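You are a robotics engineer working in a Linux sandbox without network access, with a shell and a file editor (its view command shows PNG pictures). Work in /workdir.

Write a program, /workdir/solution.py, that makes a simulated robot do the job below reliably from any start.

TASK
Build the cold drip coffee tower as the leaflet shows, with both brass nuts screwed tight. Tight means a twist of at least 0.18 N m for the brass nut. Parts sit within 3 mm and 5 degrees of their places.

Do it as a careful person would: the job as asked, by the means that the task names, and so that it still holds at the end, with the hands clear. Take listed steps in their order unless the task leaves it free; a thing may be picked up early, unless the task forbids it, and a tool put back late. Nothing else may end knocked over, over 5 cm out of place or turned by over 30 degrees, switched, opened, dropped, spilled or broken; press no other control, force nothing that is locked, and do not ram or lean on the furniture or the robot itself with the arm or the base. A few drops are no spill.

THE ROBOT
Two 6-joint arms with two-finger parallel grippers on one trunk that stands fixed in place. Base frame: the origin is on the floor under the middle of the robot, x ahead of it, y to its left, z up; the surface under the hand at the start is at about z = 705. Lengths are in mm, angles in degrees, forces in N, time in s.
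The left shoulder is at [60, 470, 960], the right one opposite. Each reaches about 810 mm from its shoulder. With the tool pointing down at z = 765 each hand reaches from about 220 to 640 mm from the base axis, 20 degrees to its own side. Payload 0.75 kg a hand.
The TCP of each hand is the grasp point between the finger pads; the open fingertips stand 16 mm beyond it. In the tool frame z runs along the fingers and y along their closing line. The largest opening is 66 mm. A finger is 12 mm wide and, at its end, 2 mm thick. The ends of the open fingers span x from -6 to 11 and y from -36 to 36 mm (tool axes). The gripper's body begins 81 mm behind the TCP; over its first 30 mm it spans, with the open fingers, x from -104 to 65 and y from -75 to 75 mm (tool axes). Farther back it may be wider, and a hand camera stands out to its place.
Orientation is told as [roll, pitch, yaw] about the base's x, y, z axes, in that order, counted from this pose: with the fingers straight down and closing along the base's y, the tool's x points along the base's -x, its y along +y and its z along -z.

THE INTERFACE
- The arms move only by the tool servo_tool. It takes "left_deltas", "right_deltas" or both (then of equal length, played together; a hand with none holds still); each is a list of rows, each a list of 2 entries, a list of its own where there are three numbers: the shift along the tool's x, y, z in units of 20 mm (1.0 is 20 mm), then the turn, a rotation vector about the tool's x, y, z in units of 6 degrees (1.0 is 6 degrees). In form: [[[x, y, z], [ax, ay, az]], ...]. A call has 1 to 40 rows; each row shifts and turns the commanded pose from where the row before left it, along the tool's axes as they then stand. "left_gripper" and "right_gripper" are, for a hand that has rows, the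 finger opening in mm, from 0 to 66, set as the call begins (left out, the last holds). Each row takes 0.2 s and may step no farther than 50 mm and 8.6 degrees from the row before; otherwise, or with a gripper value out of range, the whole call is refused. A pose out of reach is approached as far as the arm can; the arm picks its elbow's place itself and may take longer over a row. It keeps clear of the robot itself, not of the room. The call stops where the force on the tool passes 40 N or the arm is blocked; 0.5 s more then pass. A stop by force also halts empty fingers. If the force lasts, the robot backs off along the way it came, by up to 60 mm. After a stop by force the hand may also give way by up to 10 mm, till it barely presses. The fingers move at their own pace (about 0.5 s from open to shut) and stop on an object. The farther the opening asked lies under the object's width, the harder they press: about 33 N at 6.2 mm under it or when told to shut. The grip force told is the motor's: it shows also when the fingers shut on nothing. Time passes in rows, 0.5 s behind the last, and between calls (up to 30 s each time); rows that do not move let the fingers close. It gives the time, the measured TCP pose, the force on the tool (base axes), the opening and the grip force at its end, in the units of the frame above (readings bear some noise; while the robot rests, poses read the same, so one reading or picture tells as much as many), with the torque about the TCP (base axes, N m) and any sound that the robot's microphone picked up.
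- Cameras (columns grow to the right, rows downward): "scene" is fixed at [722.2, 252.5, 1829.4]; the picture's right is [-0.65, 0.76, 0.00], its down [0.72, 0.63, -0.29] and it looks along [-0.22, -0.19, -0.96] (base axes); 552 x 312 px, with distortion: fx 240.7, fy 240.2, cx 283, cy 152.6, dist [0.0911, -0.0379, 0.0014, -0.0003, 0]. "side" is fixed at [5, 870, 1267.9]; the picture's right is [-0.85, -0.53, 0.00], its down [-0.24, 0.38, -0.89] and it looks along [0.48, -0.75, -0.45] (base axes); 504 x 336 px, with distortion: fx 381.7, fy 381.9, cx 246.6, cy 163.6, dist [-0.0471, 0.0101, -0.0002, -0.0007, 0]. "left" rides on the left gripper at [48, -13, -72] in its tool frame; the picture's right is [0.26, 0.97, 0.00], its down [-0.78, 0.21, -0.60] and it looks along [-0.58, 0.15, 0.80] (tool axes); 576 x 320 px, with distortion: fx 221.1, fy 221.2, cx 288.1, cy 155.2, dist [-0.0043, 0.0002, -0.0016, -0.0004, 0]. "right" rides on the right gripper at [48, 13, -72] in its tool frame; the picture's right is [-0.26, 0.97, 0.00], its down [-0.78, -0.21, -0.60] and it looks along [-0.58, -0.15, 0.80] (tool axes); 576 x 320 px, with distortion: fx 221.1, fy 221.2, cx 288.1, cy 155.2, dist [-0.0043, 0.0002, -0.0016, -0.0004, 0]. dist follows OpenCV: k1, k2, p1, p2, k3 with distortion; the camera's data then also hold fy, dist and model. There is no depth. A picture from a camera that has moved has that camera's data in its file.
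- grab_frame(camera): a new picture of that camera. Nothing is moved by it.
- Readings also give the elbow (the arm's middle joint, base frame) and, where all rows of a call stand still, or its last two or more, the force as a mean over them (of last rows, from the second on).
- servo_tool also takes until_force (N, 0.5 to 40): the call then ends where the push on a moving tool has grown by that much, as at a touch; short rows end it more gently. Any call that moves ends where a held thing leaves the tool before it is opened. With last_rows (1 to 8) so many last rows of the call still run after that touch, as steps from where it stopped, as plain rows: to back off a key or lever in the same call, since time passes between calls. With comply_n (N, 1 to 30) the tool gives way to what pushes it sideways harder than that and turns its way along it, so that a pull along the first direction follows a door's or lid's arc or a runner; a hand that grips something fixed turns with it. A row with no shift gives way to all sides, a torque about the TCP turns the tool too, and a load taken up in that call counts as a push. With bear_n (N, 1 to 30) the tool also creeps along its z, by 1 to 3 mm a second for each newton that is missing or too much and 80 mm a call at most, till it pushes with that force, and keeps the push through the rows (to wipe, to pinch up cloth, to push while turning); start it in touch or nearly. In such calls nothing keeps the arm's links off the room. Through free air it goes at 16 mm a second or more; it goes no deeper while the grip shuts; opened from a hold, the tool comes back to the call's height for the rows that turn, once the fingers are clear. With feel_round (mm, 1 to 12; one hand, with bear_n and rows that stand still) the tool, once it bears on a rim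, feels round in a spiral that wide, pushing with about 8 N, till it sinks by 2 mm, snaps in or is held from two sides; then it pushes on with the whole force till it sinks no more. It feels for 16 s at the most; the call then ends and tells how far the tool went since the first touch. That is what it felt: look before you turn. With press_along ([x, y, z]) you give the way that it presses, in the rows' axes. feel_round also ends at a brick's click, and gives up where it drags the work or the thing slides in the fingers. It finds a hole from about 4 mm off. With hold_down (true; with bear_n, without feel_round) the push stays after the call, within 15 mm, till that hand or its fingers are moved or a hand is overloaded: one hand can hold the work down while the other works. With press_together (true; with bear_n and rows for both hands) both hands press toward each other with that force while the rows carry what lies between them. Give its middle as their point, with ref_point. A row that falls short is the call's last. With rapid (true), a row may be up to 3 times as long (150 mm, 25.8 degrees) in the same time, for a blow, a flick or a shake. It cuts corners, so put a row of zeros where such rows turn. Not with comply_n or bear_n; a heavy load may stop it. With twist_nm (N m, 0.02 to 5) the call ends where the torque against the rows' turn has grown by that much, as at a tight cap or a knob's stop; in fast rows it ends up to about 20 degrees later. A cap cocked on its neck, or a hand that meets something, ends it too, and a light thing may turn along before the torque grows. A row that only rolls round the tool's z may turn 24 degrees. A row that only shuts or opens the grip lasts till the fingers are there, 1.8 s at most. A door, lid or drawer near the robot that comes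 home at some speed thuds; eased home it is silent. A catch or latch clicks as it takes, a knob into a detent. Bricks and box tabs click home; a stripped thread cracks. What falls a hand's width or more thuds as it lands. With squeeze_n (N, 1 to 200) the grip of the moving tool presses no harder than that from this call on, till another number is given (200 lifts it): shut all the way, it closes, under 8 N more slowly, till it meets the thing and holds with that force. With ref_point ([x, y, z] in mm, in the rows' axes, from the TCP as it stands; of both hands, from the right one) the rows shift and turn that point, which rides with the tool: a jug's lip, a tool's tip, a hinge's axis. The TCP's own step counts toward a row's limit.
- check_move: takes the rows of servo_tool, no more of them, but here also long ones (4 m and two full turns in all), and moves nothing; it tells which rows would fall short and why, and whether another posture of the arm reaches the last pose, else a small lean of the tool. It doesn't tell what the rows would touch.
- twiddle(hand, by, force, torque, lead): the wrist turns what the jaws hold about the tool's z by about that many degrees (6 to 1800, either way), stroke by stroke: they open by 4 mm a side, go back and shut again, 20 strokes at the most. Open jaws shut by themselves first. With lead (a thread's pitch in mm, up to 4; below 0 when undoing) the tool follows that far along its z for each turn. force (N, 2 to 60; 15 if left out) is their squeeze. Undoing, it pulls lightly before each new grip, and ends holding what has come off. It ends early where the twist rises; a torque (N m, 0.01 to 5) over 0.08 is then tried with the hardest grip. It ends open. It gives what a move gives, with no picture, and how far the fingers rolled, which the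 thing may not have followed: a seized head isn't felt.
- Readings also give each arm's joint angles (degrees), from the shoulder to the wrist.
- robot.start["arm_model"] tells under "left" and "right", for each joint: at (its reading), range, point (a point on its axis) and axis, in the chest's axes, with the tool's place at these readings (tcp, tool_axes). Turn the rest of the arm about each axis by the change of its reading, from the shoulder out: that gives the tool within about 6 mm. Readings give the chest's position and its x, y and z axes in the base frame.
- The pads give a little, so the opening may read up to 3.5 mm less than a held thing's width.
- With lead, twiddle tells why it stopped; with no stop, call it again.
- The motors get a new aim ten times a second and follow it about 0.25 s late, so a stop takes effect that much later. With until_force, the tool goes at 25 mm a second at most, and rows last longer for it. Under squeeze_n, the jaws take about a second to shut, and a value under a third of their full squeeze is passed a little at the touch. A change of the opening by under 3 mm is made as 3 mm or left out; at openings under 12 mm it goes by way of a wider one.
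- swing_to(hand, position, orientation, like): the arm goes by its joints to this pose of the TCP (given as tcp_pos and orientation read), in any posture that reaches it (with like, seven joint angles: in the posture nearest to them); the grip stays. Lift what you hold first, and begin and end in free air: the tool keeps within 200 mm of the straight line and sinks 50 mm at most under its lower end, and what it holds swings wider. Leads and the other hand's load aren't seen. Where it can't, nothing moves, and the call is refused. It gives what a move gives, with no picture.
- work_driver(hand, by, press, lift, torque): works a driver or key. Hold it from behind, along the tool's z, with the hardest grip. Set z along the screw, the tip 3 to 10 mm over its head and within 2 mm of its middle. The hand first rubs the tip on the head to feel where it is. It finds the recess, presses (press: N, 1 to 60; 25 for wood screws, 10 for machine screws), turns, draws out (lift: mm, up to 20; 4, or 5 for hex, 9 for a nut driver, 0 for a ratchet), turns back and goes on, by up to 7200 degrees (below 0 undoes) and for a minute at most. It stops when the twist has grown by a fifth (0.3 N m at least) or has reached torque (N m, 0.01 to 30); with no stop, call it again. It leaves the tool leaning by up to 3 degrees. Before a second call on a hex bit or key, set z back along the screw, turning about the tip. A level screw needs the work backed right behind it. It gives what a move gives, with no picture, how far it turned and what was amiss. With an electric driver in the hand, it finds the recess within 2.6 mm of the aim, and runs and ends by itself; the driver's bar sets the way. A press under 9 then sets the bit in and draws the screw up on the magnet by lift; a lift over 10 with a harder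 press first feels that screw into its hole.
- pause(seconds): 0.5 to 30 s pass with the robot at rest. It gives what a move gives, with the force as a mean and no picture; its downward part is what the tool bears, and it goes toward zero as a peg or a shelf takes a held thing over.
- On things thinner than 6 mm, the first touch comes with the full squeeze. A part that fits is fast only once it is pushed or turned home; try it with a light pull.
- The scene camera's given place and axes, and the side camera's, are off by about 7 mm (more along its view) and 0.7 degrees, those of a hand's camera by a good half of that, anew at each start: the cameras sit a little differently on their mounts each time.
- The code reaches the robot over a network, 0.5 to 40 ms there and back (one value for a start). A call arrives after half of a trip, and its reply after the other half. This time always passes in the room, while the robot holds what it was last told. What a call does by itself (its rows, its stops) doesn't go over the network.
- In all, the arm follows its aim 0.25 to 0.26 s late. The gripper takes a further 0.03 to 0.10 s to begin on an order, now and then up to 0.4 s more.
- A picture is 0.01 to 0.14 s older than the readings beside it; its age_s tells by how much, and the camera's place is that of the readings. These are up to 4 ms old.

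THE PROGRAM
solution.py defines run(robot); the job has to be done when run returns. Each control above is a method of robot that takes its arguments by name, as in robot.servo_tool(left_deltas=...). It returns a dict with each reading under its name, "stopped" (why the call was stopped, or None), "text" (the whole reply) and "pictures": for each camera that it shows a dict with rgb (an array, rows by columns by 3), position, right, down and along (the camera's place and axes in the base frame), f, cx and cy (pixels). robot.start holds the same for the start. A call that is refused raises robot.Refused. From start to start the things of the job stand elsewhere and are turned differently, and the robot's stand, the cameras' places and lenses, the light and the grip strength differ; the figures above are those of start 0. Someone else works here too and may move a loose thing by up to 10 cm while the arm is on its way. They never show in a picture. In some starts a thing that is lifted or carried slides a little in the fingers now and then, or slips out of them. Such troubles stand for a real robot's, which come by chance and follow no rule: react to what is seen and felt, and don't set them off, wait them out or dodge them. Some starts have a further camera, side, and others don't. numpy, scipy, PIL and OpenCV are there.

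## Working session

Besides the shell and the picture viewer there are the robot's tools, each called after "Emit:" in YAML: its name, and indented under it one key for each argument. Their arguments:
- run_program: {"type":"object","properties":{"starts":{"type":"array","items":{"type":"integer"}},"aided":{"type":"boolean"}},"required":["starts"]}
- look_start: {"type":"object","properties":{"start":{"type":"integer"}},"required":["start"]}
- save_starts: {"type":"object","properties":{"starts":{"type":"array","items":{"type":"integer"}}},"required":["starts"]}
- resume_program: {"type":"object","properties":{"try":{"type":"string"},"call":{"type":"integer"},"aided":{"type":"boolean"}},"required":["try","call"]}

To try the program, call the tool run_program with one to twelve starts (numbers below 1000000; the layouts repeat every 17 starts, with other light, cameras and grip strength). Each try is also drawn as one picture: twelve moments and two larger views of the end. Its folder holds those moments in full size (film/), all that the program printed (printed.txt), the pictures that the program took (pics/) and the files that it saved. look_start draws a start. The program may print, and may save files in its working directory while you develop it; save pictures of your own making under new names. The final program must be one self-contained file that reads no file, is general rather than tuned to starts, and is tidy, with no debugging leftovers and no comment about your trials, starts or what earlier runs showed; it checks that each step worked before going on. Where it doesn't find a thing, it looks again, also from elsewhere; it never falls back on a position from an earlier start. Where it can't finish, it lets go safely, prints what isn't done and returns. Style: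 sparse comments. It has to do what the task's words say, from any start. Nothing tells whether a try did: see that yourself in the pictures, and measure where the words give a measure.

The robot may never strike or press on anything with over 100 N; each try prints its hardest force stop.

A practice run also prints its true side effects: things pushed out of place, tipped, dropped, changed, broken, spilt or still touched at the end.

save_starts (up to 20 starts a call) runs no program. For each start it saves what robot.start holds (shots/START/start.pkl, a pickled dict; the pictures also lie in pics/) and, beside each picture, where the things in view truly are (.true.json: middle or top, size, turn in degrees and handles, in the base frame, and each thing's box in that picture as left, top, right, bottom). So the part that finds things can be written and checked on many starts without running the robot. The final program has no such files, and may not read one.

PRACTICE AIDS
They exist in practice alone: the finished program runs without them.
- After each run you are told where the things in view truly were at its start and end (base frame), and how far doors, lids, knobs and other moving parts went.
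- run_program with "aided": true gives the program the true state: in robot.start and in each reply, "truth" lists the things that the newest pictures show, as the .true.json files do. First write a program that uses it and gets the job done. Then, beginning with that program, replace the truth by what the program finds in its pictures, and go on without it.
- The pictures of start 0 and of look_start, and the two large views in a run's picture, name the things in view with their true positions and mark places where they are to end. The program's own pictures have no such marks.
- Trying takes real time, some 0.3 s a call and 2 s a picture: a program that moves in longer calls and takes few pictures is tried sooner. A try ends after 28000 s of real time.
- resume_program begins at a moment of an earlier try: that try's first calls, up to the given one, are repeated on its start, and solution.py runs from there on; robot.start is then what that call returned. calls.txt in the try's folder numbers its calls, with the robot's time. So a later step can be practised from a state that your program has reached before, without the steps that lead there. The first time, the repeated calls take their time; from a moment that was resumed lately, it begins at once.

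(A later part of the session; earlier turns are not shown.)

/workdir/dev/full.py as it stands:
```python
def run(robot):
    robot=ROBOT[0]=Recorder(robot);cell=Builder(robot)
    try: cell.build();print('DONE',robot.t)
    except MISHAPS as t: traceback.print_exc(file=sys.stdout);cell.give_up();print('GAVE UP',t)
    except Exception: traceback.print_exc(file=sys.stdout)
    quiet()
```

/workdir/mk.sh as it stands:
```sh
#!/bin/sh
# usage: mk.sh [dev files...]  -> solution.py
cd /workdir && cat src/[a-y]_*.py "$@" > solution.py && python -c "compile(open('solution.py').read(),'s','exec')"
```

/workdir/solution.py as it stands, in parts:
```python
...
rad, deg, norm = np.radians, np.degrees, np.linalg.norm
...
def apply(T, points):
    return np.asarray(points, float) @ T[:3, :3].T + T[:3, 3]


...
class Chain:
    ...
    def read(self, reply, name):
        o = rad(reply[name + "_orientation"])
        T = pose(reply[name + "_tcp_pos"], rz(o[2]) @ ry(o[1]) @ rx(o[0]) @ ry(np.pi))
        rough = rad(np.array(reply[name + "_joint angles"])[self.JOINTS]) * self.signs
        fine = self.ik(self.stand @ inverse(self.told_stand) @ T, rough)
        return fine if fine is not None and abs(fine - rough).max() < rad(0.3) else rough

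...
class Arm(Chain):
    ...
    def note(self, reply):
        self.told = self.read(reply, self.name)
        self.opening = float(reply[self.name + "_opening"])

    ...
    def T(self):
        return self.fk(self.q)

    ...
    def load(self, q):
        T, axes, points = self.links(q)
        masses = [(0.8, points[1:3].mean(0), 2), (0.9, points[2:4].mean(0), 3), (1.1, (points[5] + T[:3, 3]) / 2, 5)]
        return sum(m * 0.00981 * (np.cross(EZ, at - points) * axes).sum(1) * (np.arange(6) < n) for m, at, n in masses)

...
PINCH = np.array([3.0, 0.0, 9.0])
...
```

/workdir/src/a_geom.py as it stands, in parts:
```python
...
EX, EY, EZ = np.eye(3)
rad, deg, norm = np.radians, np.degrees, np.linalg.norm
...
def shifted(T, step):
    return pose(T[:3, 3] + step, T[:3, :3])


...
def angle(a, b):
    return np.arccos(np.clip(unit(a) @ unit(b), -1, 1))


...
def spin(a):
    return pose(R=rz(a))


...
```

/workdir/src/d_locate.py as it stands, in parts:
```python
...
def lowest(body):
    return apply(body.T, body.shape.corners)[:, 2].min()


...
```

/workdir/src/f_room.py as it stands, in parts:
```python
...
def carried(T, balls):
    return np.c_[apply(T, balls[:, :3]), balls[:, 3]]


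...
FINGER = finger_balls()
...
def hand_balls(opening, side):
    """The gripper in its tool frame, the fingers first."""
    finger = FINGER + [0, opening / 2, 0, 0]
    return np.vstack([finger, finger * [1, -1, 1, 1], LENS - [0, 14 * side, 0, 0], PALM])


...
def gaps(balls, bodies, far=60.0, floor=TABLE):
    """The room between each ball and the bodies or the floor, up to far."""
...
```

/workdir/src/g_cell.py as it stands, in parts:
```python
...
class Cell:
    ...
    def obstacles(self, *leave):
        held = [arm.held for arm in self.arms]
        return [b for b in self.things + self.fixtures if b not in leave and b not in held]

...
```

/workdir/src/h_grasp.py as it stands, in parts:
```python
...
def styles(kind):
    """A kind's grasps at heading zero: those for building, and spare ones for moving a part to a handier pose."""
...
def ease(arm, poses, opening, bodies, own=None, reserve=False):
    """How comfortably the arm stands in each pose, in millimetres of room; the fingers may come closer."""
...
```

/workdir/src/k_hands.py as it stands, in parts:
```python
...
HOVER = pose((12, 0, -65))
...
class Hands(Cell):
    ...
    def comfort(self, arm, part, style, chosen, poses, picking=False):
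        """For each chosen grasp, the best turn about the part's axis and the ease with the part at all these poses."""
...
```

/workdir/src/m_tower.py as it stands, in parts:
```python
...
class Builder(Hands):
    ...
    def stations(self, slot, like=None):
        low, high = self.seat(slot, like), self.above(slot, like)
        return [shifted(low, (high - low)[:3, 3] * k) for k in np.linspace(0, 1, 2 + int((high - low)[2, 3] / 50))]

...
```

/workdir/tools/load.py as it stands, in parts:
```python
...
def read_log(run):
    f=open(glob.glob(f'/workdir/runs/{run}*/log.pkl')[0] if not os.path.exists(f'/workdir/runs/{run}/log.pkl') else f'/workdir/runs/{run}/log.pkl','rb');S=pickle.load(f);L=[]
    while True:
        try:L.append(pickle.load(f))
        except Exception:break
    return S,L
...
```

View /workdir/v/a.png

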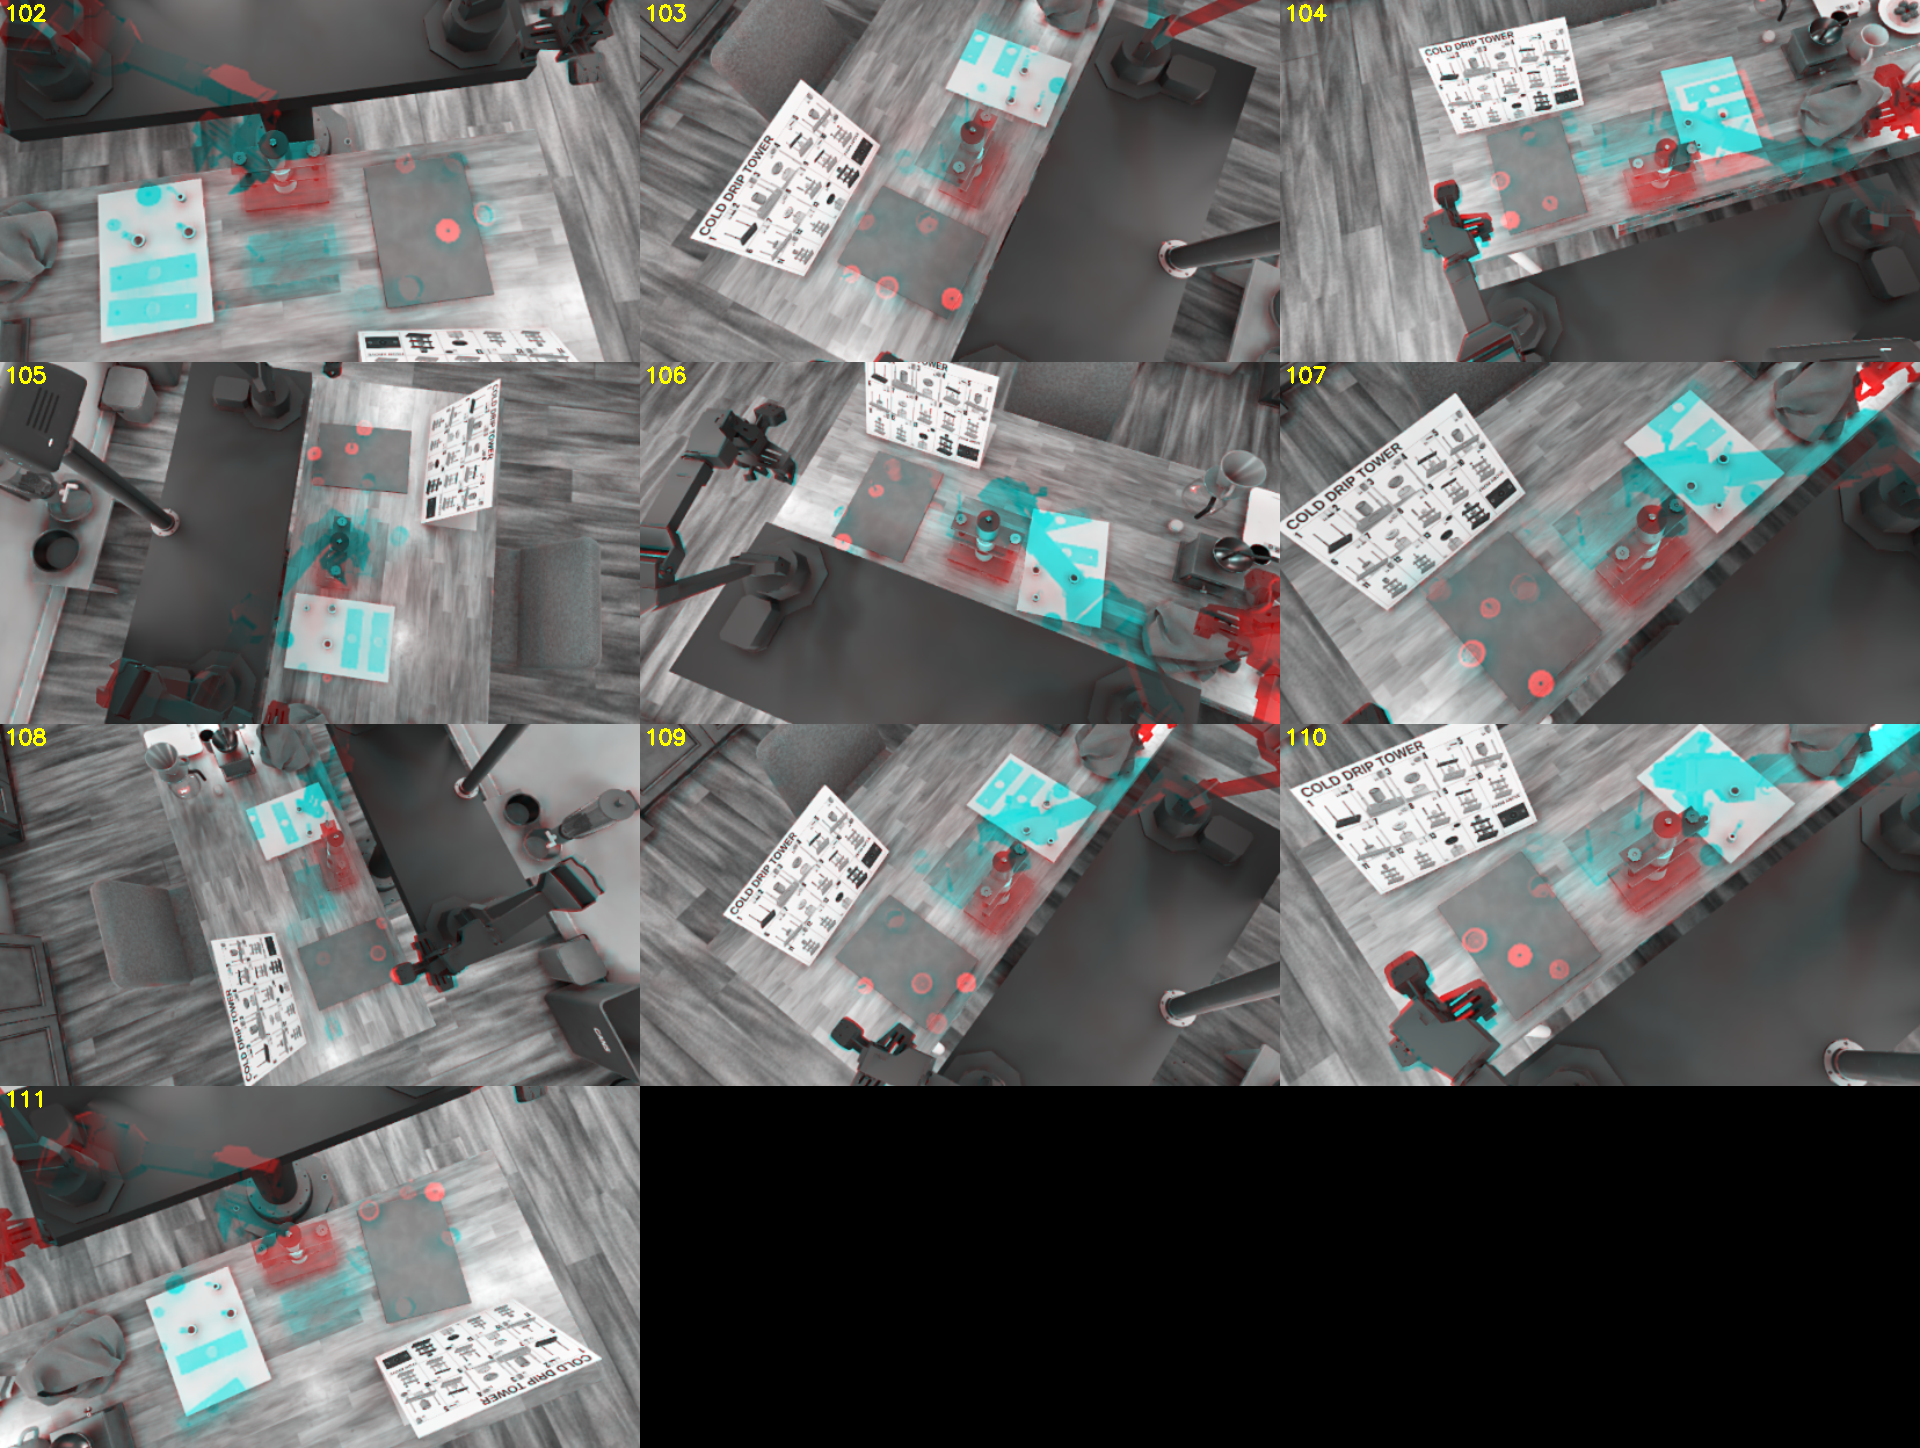

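```bash
cd /workdir && rm -rf src_old11 && cp -r src src_old11 && ./mk.sh dev/rec.py dev/full.py
```

```text
(no output)
```

Emit:
run_program:
  starts: [104,121]
  aided: true

```text
start 104: the program ran to its end; ended at 1400 s after 844 calls; force stops 0; side effects: none; picture: runs/040_start104/film.png
truly, at the start (base frame, mm): amber jar middle [485.0, 198.0, 740.0], turned -35.0 degrees; jar strainer middle [501.0, 457.0, 722.0], turned 79.0 degrees; grounds cup middle [614.0, 337.0, 746.0], turned -45.0 degrees; stemmed filter middle [392.0, 327.0, 747.0], turned 28.0 degrees; drip spreader middle [372.0, 454.0, 721.0], turned -26.0 degrees; water tank middle [625.0, 203.0, 742.0], turned -131.0 degrees; needle valve middle [368.0, -204.0, 764.0], turned -91.0 degrees; tank lid middle [339.0, -386.0, 721.0], turned 29.0 degrees; tower shelf middle [617.0, -284.0, 719.0], turned -91.0 degrees; brass sleeve middle [453.0, -196.0, 756.0], turned -91.0 degrees; tower shelf middle [530.0, -282.0, 719.0], turned -91.0 degrees; brass sleeve middle [451.0, -311.0, 756.0], turned -91.0 degrees; brass nut middle [461.0, -385.0, 722.0], turned -179.0 degrees; brass nut middle [639.0, -144.0, 713.0], turned 161.0 degrees; tower parts board middle [492.0, -282.0, 719.0], turned -91.0 degrees; drip tower base middle [522.0, 40.0, 817.0], turned -90.0 degrees
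truly, at the end (base frame, mm): amber jar middle [364.0, -13.0, 757.0], turned -23.0 degrees; jar strainer middle [365.0, -14.0, 789.0], turned 48.0 degrees; grounds cup middle [364.0, -13.0, 836.0], turned -59.0 degrees; stemmed filter middle [364.0, -13.0, 857.0], turned 14.0 degrees; drip spreader middle [364.0, -13.0, 869.0], turned -66.0 degrees; water tank middle [364.0, -13.0, 937.0], turned -147.0 degrees; needle valve middle [364.0, -13.0, 946.0], turned -74.0 degrees; tank lid middle [364.0, -13.0, 975.0], turned 31.0 degrees; tower shelf middle [364.0, -13.0, 815.0], turned -91.0 degrees; brass sleeve middle [364.0, -87.0, 862.0], turned -92.0 degrees; tower shelf middle [364.0, -13.0, 909.0], turned -90.0 degrees; brass sleeve middle [365.0, 63.0, 862.0], turned -74.0 degrees; brass nut middle [365.0, 63.0, 922.0], turned -118.0 degrees; brass nut middle [364.0, -87.0, 922.0], turned 118.0 degrees; teal gym shorts middle [420.0, -633.0, 740.0], its own corners (two of the hem, then the upper outer ends) [[469.0, -644.0, 706.0], [464.0, -527.0, 706.0], [353.0, -514.0, 710.0], [330.0, -662.0, 707.0]], the middle of its top edge [399.0, -556.0, 706.0], 18% lying open; glassware board middle [503.0, 347.0, 709.0], turned -89.0 degrees
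truly, parts that move: coffee mill crank turns from 0 (shut) to 360 (open) degrees: 0 at the start, 0 to 0 on the way, 0 at the end
0.15  7.59] [ 0.04  0.02 -0.  ]
 829     measured 0.66 0.65 337
 829     off gate [ 1.05  1.07 -6.76] [ 0.2  -0.34 -0.  ]
 832     measured 0.66 0.65 313
 832     off gate [0.86 0.21 3.95] [-0.15 -0.14  0.  ]
 835     measured 0.66 0.68 245
 835     off gate [ 0.24 -0.58 -5.37] [-0.37 -0.34  0.01]
 835     off seat [ 0.33 -0.56  0.55] [-0.37 -0.34  0.01]
 839     measured 0.67 0.65 259
 839     placed [ 0.33  0.11 -0.16] [-0.59  0.44  0.01]
== checkpoint 14 call 842 t 1394 cpu 123
DONE 1400.4

start 121: the program ran to its end; ended at 1641 s after 931 calls; force stops 0; side effects: none; picture: runs/040_start121/film.png
truly, at the start (base frame, mm): amber jar middle [485.0, 198.0, 740.0], turned -35.0 degrees; jar strainer middle [501.0, 457.0, 722.0], turned 79.0 degrees; grounds cup middle [614.0, 337.0, 746.0], turned -45.0 degrees; stemmed filter middle [392.0, 327.0, 747.0], turned 28.0 degrees; drip spreader middle [372.0, 454.0, 721.0], turned -26.0 degrees; water tank middle [625.0, 203.0, 742.0], turned -131.0 degrees; needle valve middle [368.0, -204.0, 764.0], turned -91.0 degrees; tank lid middle [339.0, -386.0, 721.0], turned 29.0 degrees; tower shelf middle [617.0, -284.0, 719.0], turned -91.0 degrees; brass sleeve middle [453.0, -196.0, 756.0], turned -91.0 degrees; tower shelf middle [530.0, -282.0, 719.0], turned -91.0 degrees; brass sleeve middle [451.0, -311.0, 756.0], turned -91.0 degrees; brass nut middle [461.0, -385.0, 722.0], turned -179.0 degrees; brass nut middle [639.0, -144.0, 713.0], turned 161.0 degrees; tower parts board middle [492.0, -282.0, 719.0], turned -91.0 degrees; drip tower base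 middle [522.0, 40.0, 817.0], turned -90.0 degrees
truly, at the end (base frame, mm): amber jar middle [379.0, -25.0, 757.0], turned -27.0 degrees; jar strainer middle [379.0, -25.0, 789.0], turned 43.0 degrees; grounds cup middle [379.0, -25.0, 836.0], turned -67.0 degrees; stemmed filter middle [379.0, -26.0, 857.0], turned 6.0 degrees; drip spreader middle [379.0, -25.0, 869.0], turned -76.0 degrees; water tank middle [379.0, -24.0, 937.0], turned -137.0 degrees; needle valve middle [379.0, -25.0, 946.0], turned -100.0 degrees; tank lid middle [379.0, -25.0, 975.0], turned 110.0 degrees; tower shelf middle [379.0, -25.0, 815.0], turned -97.0 degrees; brass sleeve middle [370.0, -99.0, 862.0], turned -100.0 degrees; tower shelf middle [379.0, -25.0, 909.0], turned -97.0 degrees; brass sleeve middle [388.0, 50.0, 862.0], turned -83.0 degrees; brass nut middle [388.0, 50.0, 922.0], turned -110.0 degrees; brass nut middle [369.0, -99.0, 922.0], turned 154.0 degrees; teal gym shorts middle [420.0, -633.0, 740.0], its own corners (two of the hem, then the upper outer ends) [[469.0, -644.0, 706.0], [464.0, -527.0, 706.0], [353.0, -514.0, 710.0], [330.0, -662.0, 707.0]], the middle of its top edge [399.0, -556.0, 706.0], 18% lying open; glassware board middle [503.0, 347.0, 709.0], turned -89.0 degrees
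truly, parts that move: coffee mill crank turns from 0 (shut) to 360 (open) degrees: 0 at the start, 0 to 0 on the way, 0 at the end
.1  -8.32] [-0.06  0.01  0.  ]
 916     measured 0.68 0.61 307
 916     off gate [-0.09 -1.08  2.6 ] [-0.37  0.18  0.  ]
 919     measured 0.69 0.7 247
 919     off gate [ 1.23 -0.14 -3.92] [ 0.34 -0.49  0.  ]
 919     off seat [ 1.29 -0.1   2.23] [ 0.34 -0.49  0.  ]
 922     measured 0.68 0.7 241
 922     off seat [ 1.37 -0.29  1.92] [ 0.64 -0.6  -0.  ]
 926     measured 0.69 0.65 289
 926     placed [ 0.04 -0.04 -0.2 ] [-0.92  1.03  0.01]
== checkpoint 14 call 929 t 1635 cpu 216
DONE 1641.3
```

```bash
cd /workdir && cp sol_039.py solution.py; for s in 104 121; do d=$(ls -d runs/04*_start$s | tail -1); echo $d; grep -n "TROUBLE\|checkpoint\|DONE" $d/printed.txt | cut -c1-170; grep "nut plan\|refit nut\|at grasp\|found\|TROUBLE" $d/printed.txt | sed -n '/nut plan/,$p' | cut -c1-200; done
```

```text
runs/040_start104
3:== checkpoint stock call 58 t 106 cpu 33
11:== checkpoint near call 83 t 186 cpu 34
36:== checkpoint 1 call 119 t 244 cpu 37
53:== checkpoint 2 call 148 t 297 cpu 41
76:== checkpoint 3 call 189 t 382 cpu 56
95:== checkpoint 4 call 226 t 442 cpu 59
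115:== checkpoint 5 call 258 t 493 cpu 63
138:== checkpoint 6 call 295 t 545 cpu 67
163:== checkpoint 7 call 335 t 615 cpu 71
186:== checkpoint 8 call 372 t 677 cpu 75
209:== checkpoint 9 call 407 t 740 cpu 85
298:== checkpoint 10 call 538 t 934 cpu 90
302:!! TROUBLE call 552 t 956: the hand does not get to the nut @ install > lay > fetch > pick
385:== checkpoint 11 call 694 t 1175 cpu 102
409:== checkpoint 12 call 732 t 1233 cpu 106
432:!! TROUBLE call 766 t 1282: the valve comes down beside its seat @ install > lay > lower
453:== checkpoint 13 call 807 t 1344 cpu 119
473:== checkpoint 14 call 842 t 1394 cpu 123
474:DONE 1400.4
 407   nut plan 12.3 right [ 463.33 -376.66  721.91] 0.0 [-1.37  0.79 21.35] 28.0
 411     refit nut [ 1.96 -1.03 -1.  ] 0.61 74
 413     at grasp [ 0.58 -1.18 -0.15] 0.0
 538   nut plan 5.59 right [ 639.7  -132.8   712.43] 0.0 [ 0.    1.58 21.35] 28.0
 544     refit nut [ 0.87  0.9  -0.4 ] 0.65 74
 552     at grasp [2.04 0.45 7.06] 0.0
!! TROUBLE call 552 t 956: the hand does not get to the nut @ install > lay > fetch > pick
 563   found False [('nut', array([ 640., -130.,  713.]), 0, np.float64(1.54))]
 570   found False [('nut', array([ 640., -130.,  713.]), 0, np.float64(1.72))]
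 570   nut plan 4.21 right [ 640.03 -130.01  712.88] 0.0 [-2.48 -4.3  20.08] 50.0
 574     refit nut [0.27 1.21 0.07] 0.52 75
 580     at grasp [0.31 0.43 3.3 ] 0.0
 702     at grasp [ 0.22 -0.31 -0.77] 0.0
 742     at grasp [ 0.56  0.12 -0.47] 0.0
!! TROUBLE call 766 t 1282: the valve comes down beside its seat @ install > lay > lower
 815     at grasp [ 1.43 -0.38 -0.26] 0.0
runs/040_start121
3:== checkpoint stock call 65 t 147 cpu 40
11:== checkpoint near call 90 t 206 cpu 42
33:== checkpoint 1 call 123 t 258 cpu 44
53:== checkpoint 2 call 155 t 316 cpu 49
79:== checkpoint 3 call 196 t 403 cpu 66
99:== checkpoint 4 call 232 t 465 cpu 70
119:== checkpoint 5 call 265 t 514 cpu 73
140:== checkpoint 6 call 300 t 563 cpu 77
162:== checkpoint 7 call 341 t 629 cpu 81
185:== checkpoint 8 call 376 t 693 cpu 86
205:== checkpoint 9 call 408 t 746 cpu 91
276:== checkpoint 10 call 521 t 925 cpu 95
280:!! TROUBLE call 535 t 949: the hand does not get to the nut @ install > lay > fetch > pick
287:!! TROUBLE call 565 t 1002: the hand does not get to the nut @ install > lay > fetch > pick
399:== checkpoint 11 call 739 t 1269 cpu 120
429:== checkpoint 12 call 787 t 1341 cpu 124
434:!! TROUBLE call 798 t 1364: the fingers missed the valve @ install > lay > fetch > pick
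455:== checkpoint 13 call 851 t 1502 cpu 195
458:!! TROUBLE call 855 t 1509: the lid is not where it was @ install > lay > fetch > pick
497:== checkpoint 14 call 929 t 1635 cpu 216
498:DONE 1641.3
 408   nut plan 12.31 right [ 463.6  -376.26  721.45] 0.0 [-1.37  0.79 21.35] 28.0
 412     refit nut [ 1.94 -1.09 -0.54] 0.6 73
 414     at grasp [-0.13 -0.2  -0.  ] 0.0
 521   nut plan 6.02 right [ 639.56 -132.77  712.38] 0.0 [ 0.    1.58 21.35] 28.0
 527     refit nut [ 1.03  1.14 -0.64] 0.63 74
 535     at grasp [ 2.17 -0.42  7.28] 0.0
!! TROUBLE call 535 t 949: the hand does not get to the nut @ install > lay > fetch > pick
 546   found False [('nut', array([ 640., -131.,  713.]), 0, np.float64(1.5))]
 553   found False [('nut', array([ 640., -131.,  713.]), 0, np.float64(1.73))]
 553   nut plan 3.95 right [ 639.65 -131.36  712.92] 0.0 [ 1.52 -0.41 21.35] 28.0
 557     refit nut [ 1.02  0.08 -0.58] 0.68 71
 565     at grasp [0.03 1.57 6.72] 0.0
!! TROUBLE call 565 t 1002: the hand does not get to the nut @ install > lay > fetch > pick
 576   found False [('nut', array([ 641., -125.,  712.]), 0, np.float64(1.48))]
 583   found False [('nut', array([ 641., -125.,  713.]), 0, np.float64(1.68))]
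 583   nut plan 6.36 right [ 640.97 -125.16  712.78] 0.0 [-2.48 -4.3  20.08] 50.0
 587     refit nut [-0.31  0.58 -0.35] 0.51 78
 593     at grasp [0.65 0.28 2.47] 0.72
 751     at grasp [-0.5  -0.12  0.03] 0.0
 797     at grasp [ 0.29 -1.17  0.44] 0.0
!! TROUBLE call 798 t 1364: the fingers missed the valve @ install > lay > fetch > pick
 810   found False [('valve', array([ 392., -180.,  763.]), 0, np.float64(1.27)), ('valve', array([ 392., -180.,  781.]), 179, np.float64(1.1))]
 819   found False [('valve', array([ 392., -180.,  763.]), 0, np.float64(1.46)), ('valve', array([ 392., -180.,  781.]), 180, np.float64(1.13))]
 827     at grasp [ 0.67 -0.62 -0.36] 0.0
!! TROUBLE call 855 t 1509: the lid is not where it was @ install > lay > fetch > pick
 868   found False [('lid', array([ 360., -361.,  721.]), 0, np.float64(1.76))]
 877   found False [('lid', array([ 360., -361.,  721.]), 0, np.float64(1.89))]
 885     at grasp [-0.02  0.44  0.02] 0.0
```

```bash
cd /workdir && cmp solution.py sol_039.py && echo clean_in_place; cat > tools/tb1.py <<'EOF'
exec(open('/workdir/tools/load.py').read())
for run,lo,hi in (('040_start104',538,590),('040_start121',521,600)):
    S,L=read_log(run);c=load(f'/workdir/runs/{run}/ck_10.pkl');a=c.arms[1]
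    print(run,[(b.kind,b.T[:3,3].round(1),round(deg(np.arctan2(b.T[1,0],b.T[0,0])),1),round(deg(b.tilt),1)) for b in c.things if b.kind in('board','nut')])
    for n in range(lo,hi):
        name,k,r=L[n-1]
        if isinstance(r,str):continue
        s=''
        if 'time' in r:
            a.note(r);s=f"tip {apply(a.T,PINCH)} z-axis {a.T[:3,2]} y {a.T[:3,1]} open {a.opening:.0f} F {np.array(r['right_force'])}"
        t=[(x['name'][:11],x['centre'],x['yaw']) for x in r.get('truth',[]) if name=='grab_frame' and (x['name']=='tower parts board' or x['name']=='brass nut' and x['centre'][2]<800)]
        if n<lo+18 or n>hi-30 or t: print(n,name[:5],s,t if t else '')
EOF
timeout 100 python tools/tb1.py
```

```text
clean_in_place
040_start104 [('board', array([ 493.1, -273. ,  703.7]), np.float64(89.6), np.float64(0.0)), ('board', array([496.9, 357. , 703.9]), np.float64(91.4), np.float64(0.0)), ('nut', array([361.1,  71.8, 913.5]), np.float64(90.8), np.float64(1.1)), ('nut', array([ 639.7, -132.8,  704.4]), np.float64(144.0), np.float64(0.0))]
538 grab_  [('brass nut', [639.0, -144.0, 713.0], 161.0)]
539 servo tip [ 256.32 -519.91 1000.95] z-axis [-0. -0. -1.] y [-0.  1. -0.] open 51 F [-0.6  0.2 -0.6] 
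540 swing tip [ 256.32 -519.91 1000.95] z-axis [-0. -0. -1.] y [-0.  1. -0.] open 51 F [-0.2  0.8 -0.3] 
541 servo tip [ 256.32 -519.91 1000.95] z-axis [-0. -0. -1.] y [-0.  1. -0.] open 51 F [0.  0.8 0.2] 
542 servo tip [ 613.81 -163.75  770.98] z-axis [ 0.28  0.38 -0.88] y [-0.81  0.59 -0.  ] open 51 F [2.  1.7 3.3] 
543 servo tip [ 613.61 -163.87  770.77] z-axis [ 0.28  0.38 -0.88] y [-0.81  0.59 -0.  ] open 51 F [1.6 0.7 3.6] 
544 grab_  [('brass nut', [639.0, -144.0, 713.0], 161.0), ('tower parts', [491.0, -282.0, 719.0], -91.0)]
545 servo tip [ 622.04 -158.88  759.5 ] z-axis [ 0.28  0.38 -0.88] y [-0.81  0.59 -0.  ] open 51 F [-15.6  -8.6   3.4] 
546 servo tip [ 626.3  -151.55  748.2 ] z-axis [ 0.28  0.38 -0.88] y [-0.81  0.59 -0.  ] open 51 F [-14.8  -8.5   4.5] 
547 servo tip [ 635.46 -137.82  728.3 ] z-axis [ 0.27  0.38 -0.88] y [-0.81  0.58  0.  ] open 51 F [-18.3 -10.5   3.4] 
548 servo tip [ 643.97 -133.61  723.28] z-axis [ 0.29  0.38 -0.88] y [-0.81  0.59 -0.01] open 51 F [-20.1 -10.2   7.5] 
549 servo tip [ 637.29 -136.49  730.27] z-axis [ 0.28  0.38 -0.88] y [-0.81  0.58 -0.  ] open 51 F [19.2 10.5 -6.9] 
550 servo tip [ 643.61 -132.19  723.36] z-axis [ 0.29  0.38 -0.88] y [-0.81  0.59 -0.01] open 51 F [-18.4 -10.6   9.8] 
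551 servo tip [ 638.02 -137.86  729.83] z-axis [ 0.28  0.38 -0.88] y [-0.81  0.59 -0.  ] open 51 F [20.1 10.7 -8.1] 
552 servo tip [ 642.69 -131.45  723.09] z-axis [ 0.28  0.38 -0.88] y [-0.81  0.59 -0.  ] open 51 F [-18.5 -11.   11.7] 
553 swing tip [ 642.68 -131.34  723.09] z-axis [ 0.28  0.38 -0.88] y [-0.81  0.59 -0.  ] open 51 F [-17.5 -11.   10.5] 
554 swing tip [ 643.11 -131.16  723.5 ] z-axis [ 0.28  0.38 -0.88] y [-0.81  0.59 -0.01] open 51 F [ 0.7 -0.7  0.3] 
555 servo tip [ 644.06 -130.92  723.99] z-axis [ 0.29  0.38 -0.88] y [-0.81  0.59 -0.01] open 66 F [10.2  5.  -1. ] 
559 grab_  [('brass nut', [640.0, -141.0, 713.0], 165.0), ('tower parts', [500.0, -276.0, 719.0], -91.0)]
561 grab_  [('brass nut', [640.0, -141.0, 713.0], 165.0), ('tower parts', [500.0, -276.0, 719.0], -91.0)]
562 servo tip [ 621.56 -208.84  884.28] z-axis [ 0.25  0.3  -0.92] y [-0.56 -0.73 -0.39] open 66 F [15.9  8.5 -1.9] 
563 grab_  [('brass nut', [640.0, -141.0, 713.0], 165.0), ('tower parts', [500.0, -276.0, 719.0], -91.0)]
564 servo tip [ 621.56 -209.14  884.58] z-axis [ 0.25  0.3  -0.92] y [-0.56 -0.73 -0.39] open 66 F [15.1  7.  -1.2] 
565 servo tip [ 589.42 -111.28  784.01] z-axis [ 0.45 -0.12 -0.88] y [0.4  0.91 0.08] open 66 F [-14.1 -13.4   1.7] 
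566 grab_  [('brass nut', [640.0, -141.0, 713.0], 165.0), ('tower parts', [500.0, -276.0, 719.0], -91.0)]
567 servo tip [ 598.   -153.53  789.09] z-axis [ 0.4   0.21 -0.89] y [-0.72  0.68 -0.16] open 66 F [12.5  8.8 -5.3] 
568 grab_  [('brass nut', [640.0, -141.0, 713.0], 165.0), ('tower parts', [500.0, -276.0, 719.0], -91.0)]
569 servo tip [ 622.2  -166.19  790.  ] z-axis [ 0.24  0.29 -0.93] y [-0.56 -0.74 -0.38] open 66 F [-15.1  -6.5   1.6] 
570 grab_  [('brass nut', [640.0, -141.0, 713.0], 165.0), ('tower parts', [500.0, -276.0, 719.0], -91.0)]
571 servo tip [ 623.12 -165.57  790.54] z-axis [ 0.24  0.3  -0.92] y [-0.55 -0.74 -0.39] open 51 F [-7.  -2.7  2.2] 
572 servo tip [ 611.5  -180.98  749.49] z-axis [ 0.39  0.66 -0.64] y [-0.86  0.51  0.01] open 51 F [11.5  4.4 -7.4] 
573 servo tip [ 611.6  -181.1   749.58] z-axis [ 0.39  0.66 -0.64] y [-0.86  0.51  0.01] open 51 F [12.2  4.6 -6.3] 
574 grab_  [('brass nut', [640.0, -141.0, 713.0], 165.0), ('tower parts', [500.0, -276.0, 719.0], -91.0)]
575 servo tip [ 633.4  -136.59  723.79] z-axis [ 0.38  0.67 -0.64] y [-0.87  0.5   0.01] open 51 F [-11.2  -5.1   7.1] 
576 servo tip [ 640.77 -126.73  720.03] z-axis [ 0.38  0.66 -0.64] y [-0.87  0.5  -0.  ] open 51 F [-12.4  -6.    9.5] 
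577 servo tip [ 635.69 -137.04  725.91] z-axis [ 0.38  0.66 -0.65] y [-0.87  0.49 -0.01] open 51 F [13.8  6.2 -8.6] 
578 servo tip [ 641.35 -127.38  720.15] z-axis [ 0.38  0.67 -0.64] y [-0.87  0.49 -0.  ] open 51 F [-13.1  -5.8  12.2] 
579 servo tip [ 638.08 -139.55  724.25] z-axis [ 0.39  0.66 -0.65] y [-0.87  0.5  -0.01] open 51 F [13.1  5.8 -8.3] 
580 servo tip [ 640.66 -128.37  720.27] z-axis [ 0.39  0.66 -0.64] y [-0.87  0.5  -0.01] open 51 F [-12.9  -5.3  10.6] 
581 servo tip [ 642.11 -128.65  718.17] z-axis [ 0.39  0.66 -0.65] y [-0.86  0.5  -0.  ] open 28 F [-8.4 -3.5  8.2] 
582 servo tip [ 640.24 -126.95  762.31] z-axis [ 0.37  0.66 -0.65] y [-0.87  0.49  0.  ] open 28 F [13.6  4.8 -9.3] 
583 servo tip [363.68 -77.04 964.07] z-axis [ 0.66  0.39 -0.64] y [-0.5   0.87  0.01] open 28 F [ 4.9 10.8 -1.4] 
584 servo tip [363.43 -76.62 964.31] z-axis [ 0.66  0.39 -0.64] y [-0.5   0.86  0.01] open 28 F [ 4.5  8.1 -1.8] 
585 servo tip [362.82 -77.02 964.5 ] z-axis [ 0.66  0.39 -0.64] y [-0.5   0.86  0.01] open 28 F [ 4.2  7.5 -1.8] 
586 grab_  [('tower parts', [500.0, -276.0, 719.0], -91.0)]
587 grab_  [('tower parts', [500.0, -276.0, 719.0], -91.0)]
588 servo tip [366.27 -74.46 946.38] z-axis [ 0.66  0.39 -0.64] y [-0.51  0.86  0.01] open 28 F [0.3 2.3 5.6] 
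589 servo tip [366.07 -78.06 946.94] z-axis [ 0.66  0.38 -0.64] y [-0.5   0.87 -0.  ] open 28 F [0.5 1.7 3.5] 
040_start121 [('board', array([ 493.2, -272.9,  703.2]), np.float64(89.6), np.float64(0.0)), ('board', array([496.6, 356.9, 703.5]), np.float64(91.5), np.float64(0.0)), ('nut', array([364.3,  69.1, 914.1]), np.float64(88.8), np.float64(0.3)), ('nut', array([ 639.6, -132.8,  704.4]), np.float64(144.0), np.float64(0.0))]
521 grab_  [('brass nut', [639.0, -144.0, 713.0], 161.0)]
522 servo tip [ 260.48 -518.35 1004.66] z-axis [ 0.  0. -1.] y [-0.01  1.    0.  ] open 51 F [ 0.1 -0.6 -0.3] 
523 swing tip [ 260.48 -518.35 1004.66] z-axis [ 0.  0. -1.] y [-0.01  1.    0.  ] open 51 F [-0.4 -0.3  1.1] 
524 servo tip [ 260.48 -518.35 1004.66] z-axis [ 0.  0. -1.] y [-0.01  1.    0.  ] open 51 F [-0.3 -0.4  0. ] 
525 servo tip [ 613.57 -160.52  769.65] z-axis [ 0.28  0.38 -0.88] y [-0.81  0.58 -0.  ] open 51 F [2.3 0.9 3.8] 
526 servo tip [ 613.47 -160.53  769.45] z-axis [ 0.28  0.38 -0.88] y [-0.81  0.58 -0.  ] open 51 F [1.6 0.8 3.1] 
527 grab_  [('brass nut', [639.0, -144.0, 713.0], 161.0), ('tower parts', [492.0, -282.0, 719.0], -91.0)]
528 servo tip [ 620.92 -157.61  757.22] z-axis [ 0.28  0.38 -0.88] y [-0.81  0.59 -0.  ] open 51 F [-14.4  -7.8   3.5] 
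529 servo tip [ 626.81 -152.48  747.06] z-axis [ 0.28  0.38 -0.88] y [-0.81  0.59 -0.  ] open 51 F [-14.4  -7.9   3.8] 
530 servo tip [ 635.98 -139.32  727.02] z-axis [ 0.28  0.38 -0.88] y [-0.81  0.59  0.  ] open 51 F [-17.5 -10.    4.5] 
531 servo tip [ 645.03 -133.24  722.85] z-axis [ 0.28  0.38 -0.88] y [-0.81  0.59 -0.01] open 51 F [-18.8 -10.8   8.5] 
532 servo tip [ 635.77 -134.65  727.51] z-axis [ 0.28  0.38 -0.88] y [-0.81  0.58 -0.  ] open 51 F [18.4  9.3 -7.3] 
533 servo tip [ 642.51 -131.33  723.07] z-axis [ 0.28  0.38 -0.88] y [-0.81  0.59 -0.  ] open 51 F [-18.8 -10.6   9.9] 
534 servo tip [ 636.01 -134.7   728.6 ] z-axis [ 0.27  0.38 -0.88] y [-0.81  0.58 -0.  ] open 51 F [20.2 10.4 -6.7] 
535 servo tip [ 642.84 -131.99  723.03] z-axis [ 0.28  0.38 -0.88] y [-0.81  0.59 -0.  ] open 51 F [-18.4 -10.9  12.2] 
536 swing tip [ 642.85 -132.02  723.  ] z-axis [ 0.28  0.38 -0.88] y [-0.81  0.59 -0.  ] open 51 F [-17.7 -10.7  10.9] 
537 swing tip [ 642.99 -131.77  723.2 ] z-axis [ 0.28  0.38 -0.88] y [-0.81  0.59 -0.  ] open 51 F [ 5.5  2.  -0.8] 
538 servo tip [ 643.34 -131.8   723.21] z-axis [ 0.29  0.38 -0.88] y [-0.81  0.59 -0.01] open 66 F [ 5.1  2.3 -0.8] 
542 grab_  [('brass nut', [640.0, -142.0, 713.0], 164.0), ('tower parts', [500.0, -276.0, 719.0], -91.0)]
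544 grab_  [('brass nut', [640.0, -142.0, 713.0], 164.0), ('tower parts', [500.0, -276.0, 719.0], -91.0)]
546 grab_  [('brass nut', [640.0, -142.0, 713.0], 164.0), ('tower parts', [500.0, -276.0, 719.0], -91.0)]
549 grab_  [('brass nut', [640.0, -142.0, 713.0], 164.0), ('tower parts', [500.0, -276.0, 719.0], -91.0)]
551 grab_  [('brass nut', [640.0, -142.0, 713.0], 164.0), ('tower parts', [500.0, -276.0, 719.0], -91.0)]
553 grab_  [('brass nut', [640.0, -142.0, 713.0], 164.0), ('tower parts', [500.0, -276.0, 719.0], -91.0)]
557 grab_  [('brass nut', [640.0, -142.0, 713.0], 164.0), ('tower parts', [500.0, -276.0, 719.0], -91.0)]
571 servo tip [ 562.48 -113.34  882.02] z-axis [ 0.36  0.06 -0.93] y [0.7  0.64 0.32] open 66 F [15.  12.2 -1.3] 
572 grab_  [('brass nut', [641.0, -136.0, 713.0], 167.0), ('tower parts', [514.0, -267.0, 719.0], -93.0)]
573 servo tip [ 580.69 -173.66  880.25] z-axis [ 0.18  0.13 -0.98] y [-0.64  0.77 -0.01] open 66 F [-16.  -8.   0.] 
574 grab_  [('brass nut', [641.0, -136.0, 713.0], 167.0), ('tower parts', [514.0, -267.0, 719.0], -93.0)]
575 servo tip [ 623.02 -203.43  883.42] z-axis [ 0.25  0.31 -0.92] y [-0.55 -0.73 -0.4 ] open 66 F [11.5  5.9 -1.2] 
576 grab_  [('brass nut', [641.0, -136.0, 713.0], 167.0), ('tower parts', [514.0, -267.0, 719.0], -93.0)]
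577 servo tip [ 623.12 -203.63  883.82] z-axis [ 0.25  0.31 -0.92] y [-0.55 -0.73 -0.4 ] open 66 F [10.9  5.  -1.5] 
578 servo tip [ 589.96 -114.87  780.06] z-axis [ 0.44 -0.12 -0.89] y [0.39 0.92 0.07] open 66 F [-15.1 -14.3   2.6] 
579 grab_  [('brass nut', [641.0, -136.0, 713.0], 167.0), ('tower parts', [514.0, -267.0, 719.0], -93.0)]
580 servo tip [ 601.76 -149.71  787.42] z-axis [ 0.41  0.19 -0.89] y [-0.74  0.64 -0.2 ] open 66 F [12.6 10.4 -4.4] 
581 grab_  [('brass nut', [641.0, -136.0, 713.0], 167.0), ('tower parts', [514.0, -267.0, 719.0], -93.0)]
582 servo tip [ 624.11 -157.42  787.79] z-axis [ 0.24  0.3  -0.92] y [-0.55 -0.74 -0.39] open 66 F [-16.8  -7.3   2. ] 
583 grab_  [('brass nut', [641.0, -136.0, 713.0], 167.0), ('tower parts', [514.0, -267.0, 719.0], -93.0)]
584 servo tip [ 625.85 -157.15  788.  ] z-axis [ 0.24  0.3  -0.92] y [-0.55 -0.74 -0.39] open 51 F [-4.7 -1.6  1.4] 
585 servo tip [ 613.1  -173.41  749.29] z-axis [ 0.38  0.67 -0.64] y [-0.87  0.5  -0.  ] open 51 F [11.1  4.4 -8.8] 
586 servo tip [ 612.77 -173.23  749.03] z-axis [ 0.38  0.67 -0.64] y [-0.87  0.5   0.  ] open 51 F [10.5  3.1 -8.3] 
587 grab_  [('brass nut', [641.0, -136.0, 713.0], 167.0), ('tower parts', [514.0, -267.0, 719.0], -93.0)]
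588 servo tip [ 633.58 -134.77  723.15] z-axis [ 0.38  0.66 -0.64] y [-0.87  0.49 -0.01] open 51 F [-11.6  -4.5   7.3] 
589 servo tip [ 642.59 -123.52  720.09] z-axis [ 0.38  0.66 -0.64] y [-0.87  0.5  -0.  ] open 50 F [-13.7  -6.9  10.8] 
590 servo tip [ 636.77 -135.76  725.79] z-axis [ 0.39  0.66 -0.64] y [-0.86  0.51  0.  ] open 51 F [14.1  6.4 -8.7] 
591 servo tip [ 640.68 -125.18  719.53] z-axis [ 0.38  0.66 -0.64] y [-0.87  0.5  -0.  ] open 50 F [-13.2  -6.2  10.7] 
592 servo tip [ 634.18 -134.4   725.98] z-axis [ 0.38  0.67 -0.64] y [-0.87  0.5   0.01] open 51 F [13.7  6.6 -9. ] 
593 servo tip [ 641.32 -124.27  719.63] z-axis [ 0.38  0.66 -0.64] y [-0.87  0.5  -0.  ] open 50 F [-13.   -7.4  11. ] 
594 servo tip [ 642.6  -124.23  717.46] z-axis [ 0.39  0.66 -0.64] y [-0.86  0.5  -0.  ] open 28 F [-0.5 -0.9  4.3] 
595 servo tip [ 638.55 -123.49  759.14] z-axis [ 0.38  0.67 -0.64] y [-0.87  0.5   0.  ] open 28 F [13.6  5.3 -9.6] 
596 servo tip [364.08 -81.66 962.5 ] z-axis [ 0.22  0.74 -0.64] y [-0.96  0.28  0.  ] open 28 F [ 7.8  6.9 -0.9] 
597 servo tip [363.78 -81.66 962.39] z-axis [ 0.22  0.74 -0.64] y [-0.96  0.28  0.  ] open 28 F [ 8.4  5.8 -1.3] 
598 servo tip [362.94 -82.03 962.38] z-axis [ 0.21  0.74 -0.64] y [-0.96  0.28  0.  ] open 28 F [ 5.1  5.1 -1.2] 
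599 grab_  [('tower parts', [513.0, -268.0, 719.0], -93.0)]
```

```bash
cd /workdir && cat > tools/tb2.py <<'EOF'
exec(open('/workdir/tools/load.py').read())
c=load('/workdir/runs/040_start104/ck_10.pkl');a=c.arms[1]
nut=[b for b in c.things if b.kind=='nut' and b not in c.tower][0];st=styles('nut')[0]
boards=[b for b in c.things if b.kind=='board'];goals=c.stations(c.slot)
for opening in (51,42):
  hand=hand_balls(opening,a.side);n=2*len(FINGER)
  print('opening',opening)
  for k,G in enumerate(st.grasps):
    lean=deg(angle(G[:3,2],-EZ));row=[]
    if k<2: continue
    sec=c.comfort(a,nut,st,[k],goals)[1][0]
    for t in st.turns:
        T=nut.T@spin(t)@G
        e=min(ease(a,[shifted(T,u*EZ) for u in(0,25,50)]+[T@HOVER],opening,c.obstacles(nut)))
        if e>-5:
            h=deg(np.arctan2(T[1,2],T[0,2]))
            row.append((round(h),f'{h:.0f}:{e:.1f}/b{gaps(carried(T,hand),boards,floor=0).min():.1f}'))
    print(f'lean {lean:.0f} tower {sec:.1f} floor {gaps(carried(nut.T@G,hand),[],floor=lowest(nut)).min():.1f} |',*[r[1] for r in sorted(row)])
EOF
timeout 100 python tools/tb2.py
cat > tools/tb3.py <<'EOF'
exec(open('/workdir/tools/load.py').read())
# first arrival error at each grasp, from the logs
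import re
out=[]
for d in sorted(glob.glob('/workdir/runs/03[34]_*')+glob.glob('/workdir/runs/040_*')):
    run=os.path.basename(d);S,L=read_log(run);txt=open(d+'/printed.txt').read()
    c=load(d+'/ck_near.pkl');kind=None
    for l in txt.split('\n'):
        m=re.match(r'\s*(\d+)\s+refit (\w+)',l)
        if m: n0,kind=int(m.group(1)),m.group(2)
        m=re.match(r'\s*(\d+)\s+at grasp \[(.*)\] (\S+)',l)
        if m:
            n1=int(m.group(1));e=np.array(m.group(2).split(),float);h='left' if 'left_deltas' in L[n1-1][1] else 'right';a=c.arms[h=='right']
            a.note(L[n1-1][2]);goal=a.T[:3,3]-e
            E=[]
            for n in range(n0+1,n1+1):
                a.note(L[n-1][2]);E.append(a.T[:3,3]-goal)
            k=(n1-n0)
            arr=[x for x in E if norm(x)<8.5][:1] or [E[-1]]
            first=E[1] if k in(2,) else E[3] if k in (8,) else None
            if k==4: first=E[1] if norm(E[1])<12 else E[3]
            if k==6: first=E[1] if norm(E[1])<12 else E[3]
            out.append((first[2],norm(first[:2]),e[2],kind,run,n1,k))
Z=np.array([o[0] for o in out]);print(len(Z),np.percentile(Z,[1,10,50,90,97,99]))
for o in sorted(out,reverse=True)[:16]: print([round(float(x),1) for x in o[:3]],o[3:])
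EOF
timeout 200 python tools/tb3.py
```

```text
opening 51
lean 0 tower 14.8 floor 5.2 |
lean 10 tower 14.8 floor 4.5 |
lean 20 tower 14.7 floor 3.9 |
lean 28 tower 14.7 floor 3.5 | 9:2.3/b-4.7 24:2.3/b-4.7 39:2.3/b-4.7 54:4.9/b-2.1
lean 35 tower 14.6 floor 3.3 | 9:2.1/b-4.9 24:2.1/b-4.9 39:2.1/b-4.9 54:4.4/b-2.6
lean 42 tower 14.5 floor 3.3 | -6:1.9/b-5.0 9:1.4/b-5.0 54:3.2/b-2.9 69:6.1/b-0.1
lean 50 tower 14.5 floor 3.3 | 9:0.2/b-4.9 54:2.4/b-2.4 69:4.1/b-0.6
lean 60 tower 14.4 floor -2.4 |
lean 75 tower 14.2 floor -28.7 |
lean 90 tower 14.0 floor -52.9 |
opening 42
lean 0 tower 14.8 floor 5.2 |
lean 10 tower 14.8 floor 4.5 |
lean 20 tower 14.7 floor 3.9 |
lean 28 tower 14.7 floor 3.5 | 9:2.3/b-4.7 24:2.3/b-4.7 39:4.9/b-2.1 54:6.0/b-1.0
lean 35 tower 14.6 floor 3.3 | 9:2.1/b-4.9 24:2.6/b-4.4 39:4.4/b-2.6 54:6.3/b-0.7
lean 42 tower 14.5 floor 3.3 | -6:1.9/b-5.0 9:1.4/b-5.0 54:5.6/b-0.6 69:7.0/b0.8
lean 50 tower 14.5 floor 3.3 | 9:0.2/b-4.9 54:3.1/b-1.6 69:5.0/b0.5
lean 60 tower 14.4 floor -2.4 |
lean 75 tower 14.2 floor -28.7 |
lean 90 tower 14.0 floor -52.9 |
252 [-1.37 -0.67  0.15  1.42  2.99  6.96]
[8.6, 4.2, 8.8] ('shelf', '033_start53', 163, 6)
[7.2, 3.7, 7.1] ('nut', '040_start104', 552, 8)
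[7.1, 4.6, 7.3] ('nut', '040_start121', 535, 8)
[6.8, 3.9, 6.7] ('nut', '040_start121', 565, 8)
[5.4, 2.3, 5.2] ('shelf', '034_start77', 400, 8)
[4.6, 2.4, 4.6] ('shelf', '034_start77', 428, 6)
[3.9, 2.2, -0.6] ('shelf', '033_start55', 148, 4)
[3.1, 2.1, 3.3] ('nut', '040_start104', 580, 6)
[2.9, 2.2, 2.5] ('nut', '040_start121', 593, 6)
[2.7, 2.2, -0.5] ('cup', '034_start74', 216, 6)
[2.6, 1.1, 1.5] ('nut', '034_start70', 532, 6)
[2.6, 1.3, 0.3] ('cup', '034_start78', 244, 6)
[2.4, 1.9, 0.7] ('sleeve', '040_start121', 312, 6)
[2.2, 2.3, 1.4] ('shelf', '033_start51', 166, 4)
[2.1, 1.2, 1.6] ('nut', '034_start74', 572, 6)
[2.0, 0.6, -0.7] ('strainer', '033_start53', 127, 4)
```

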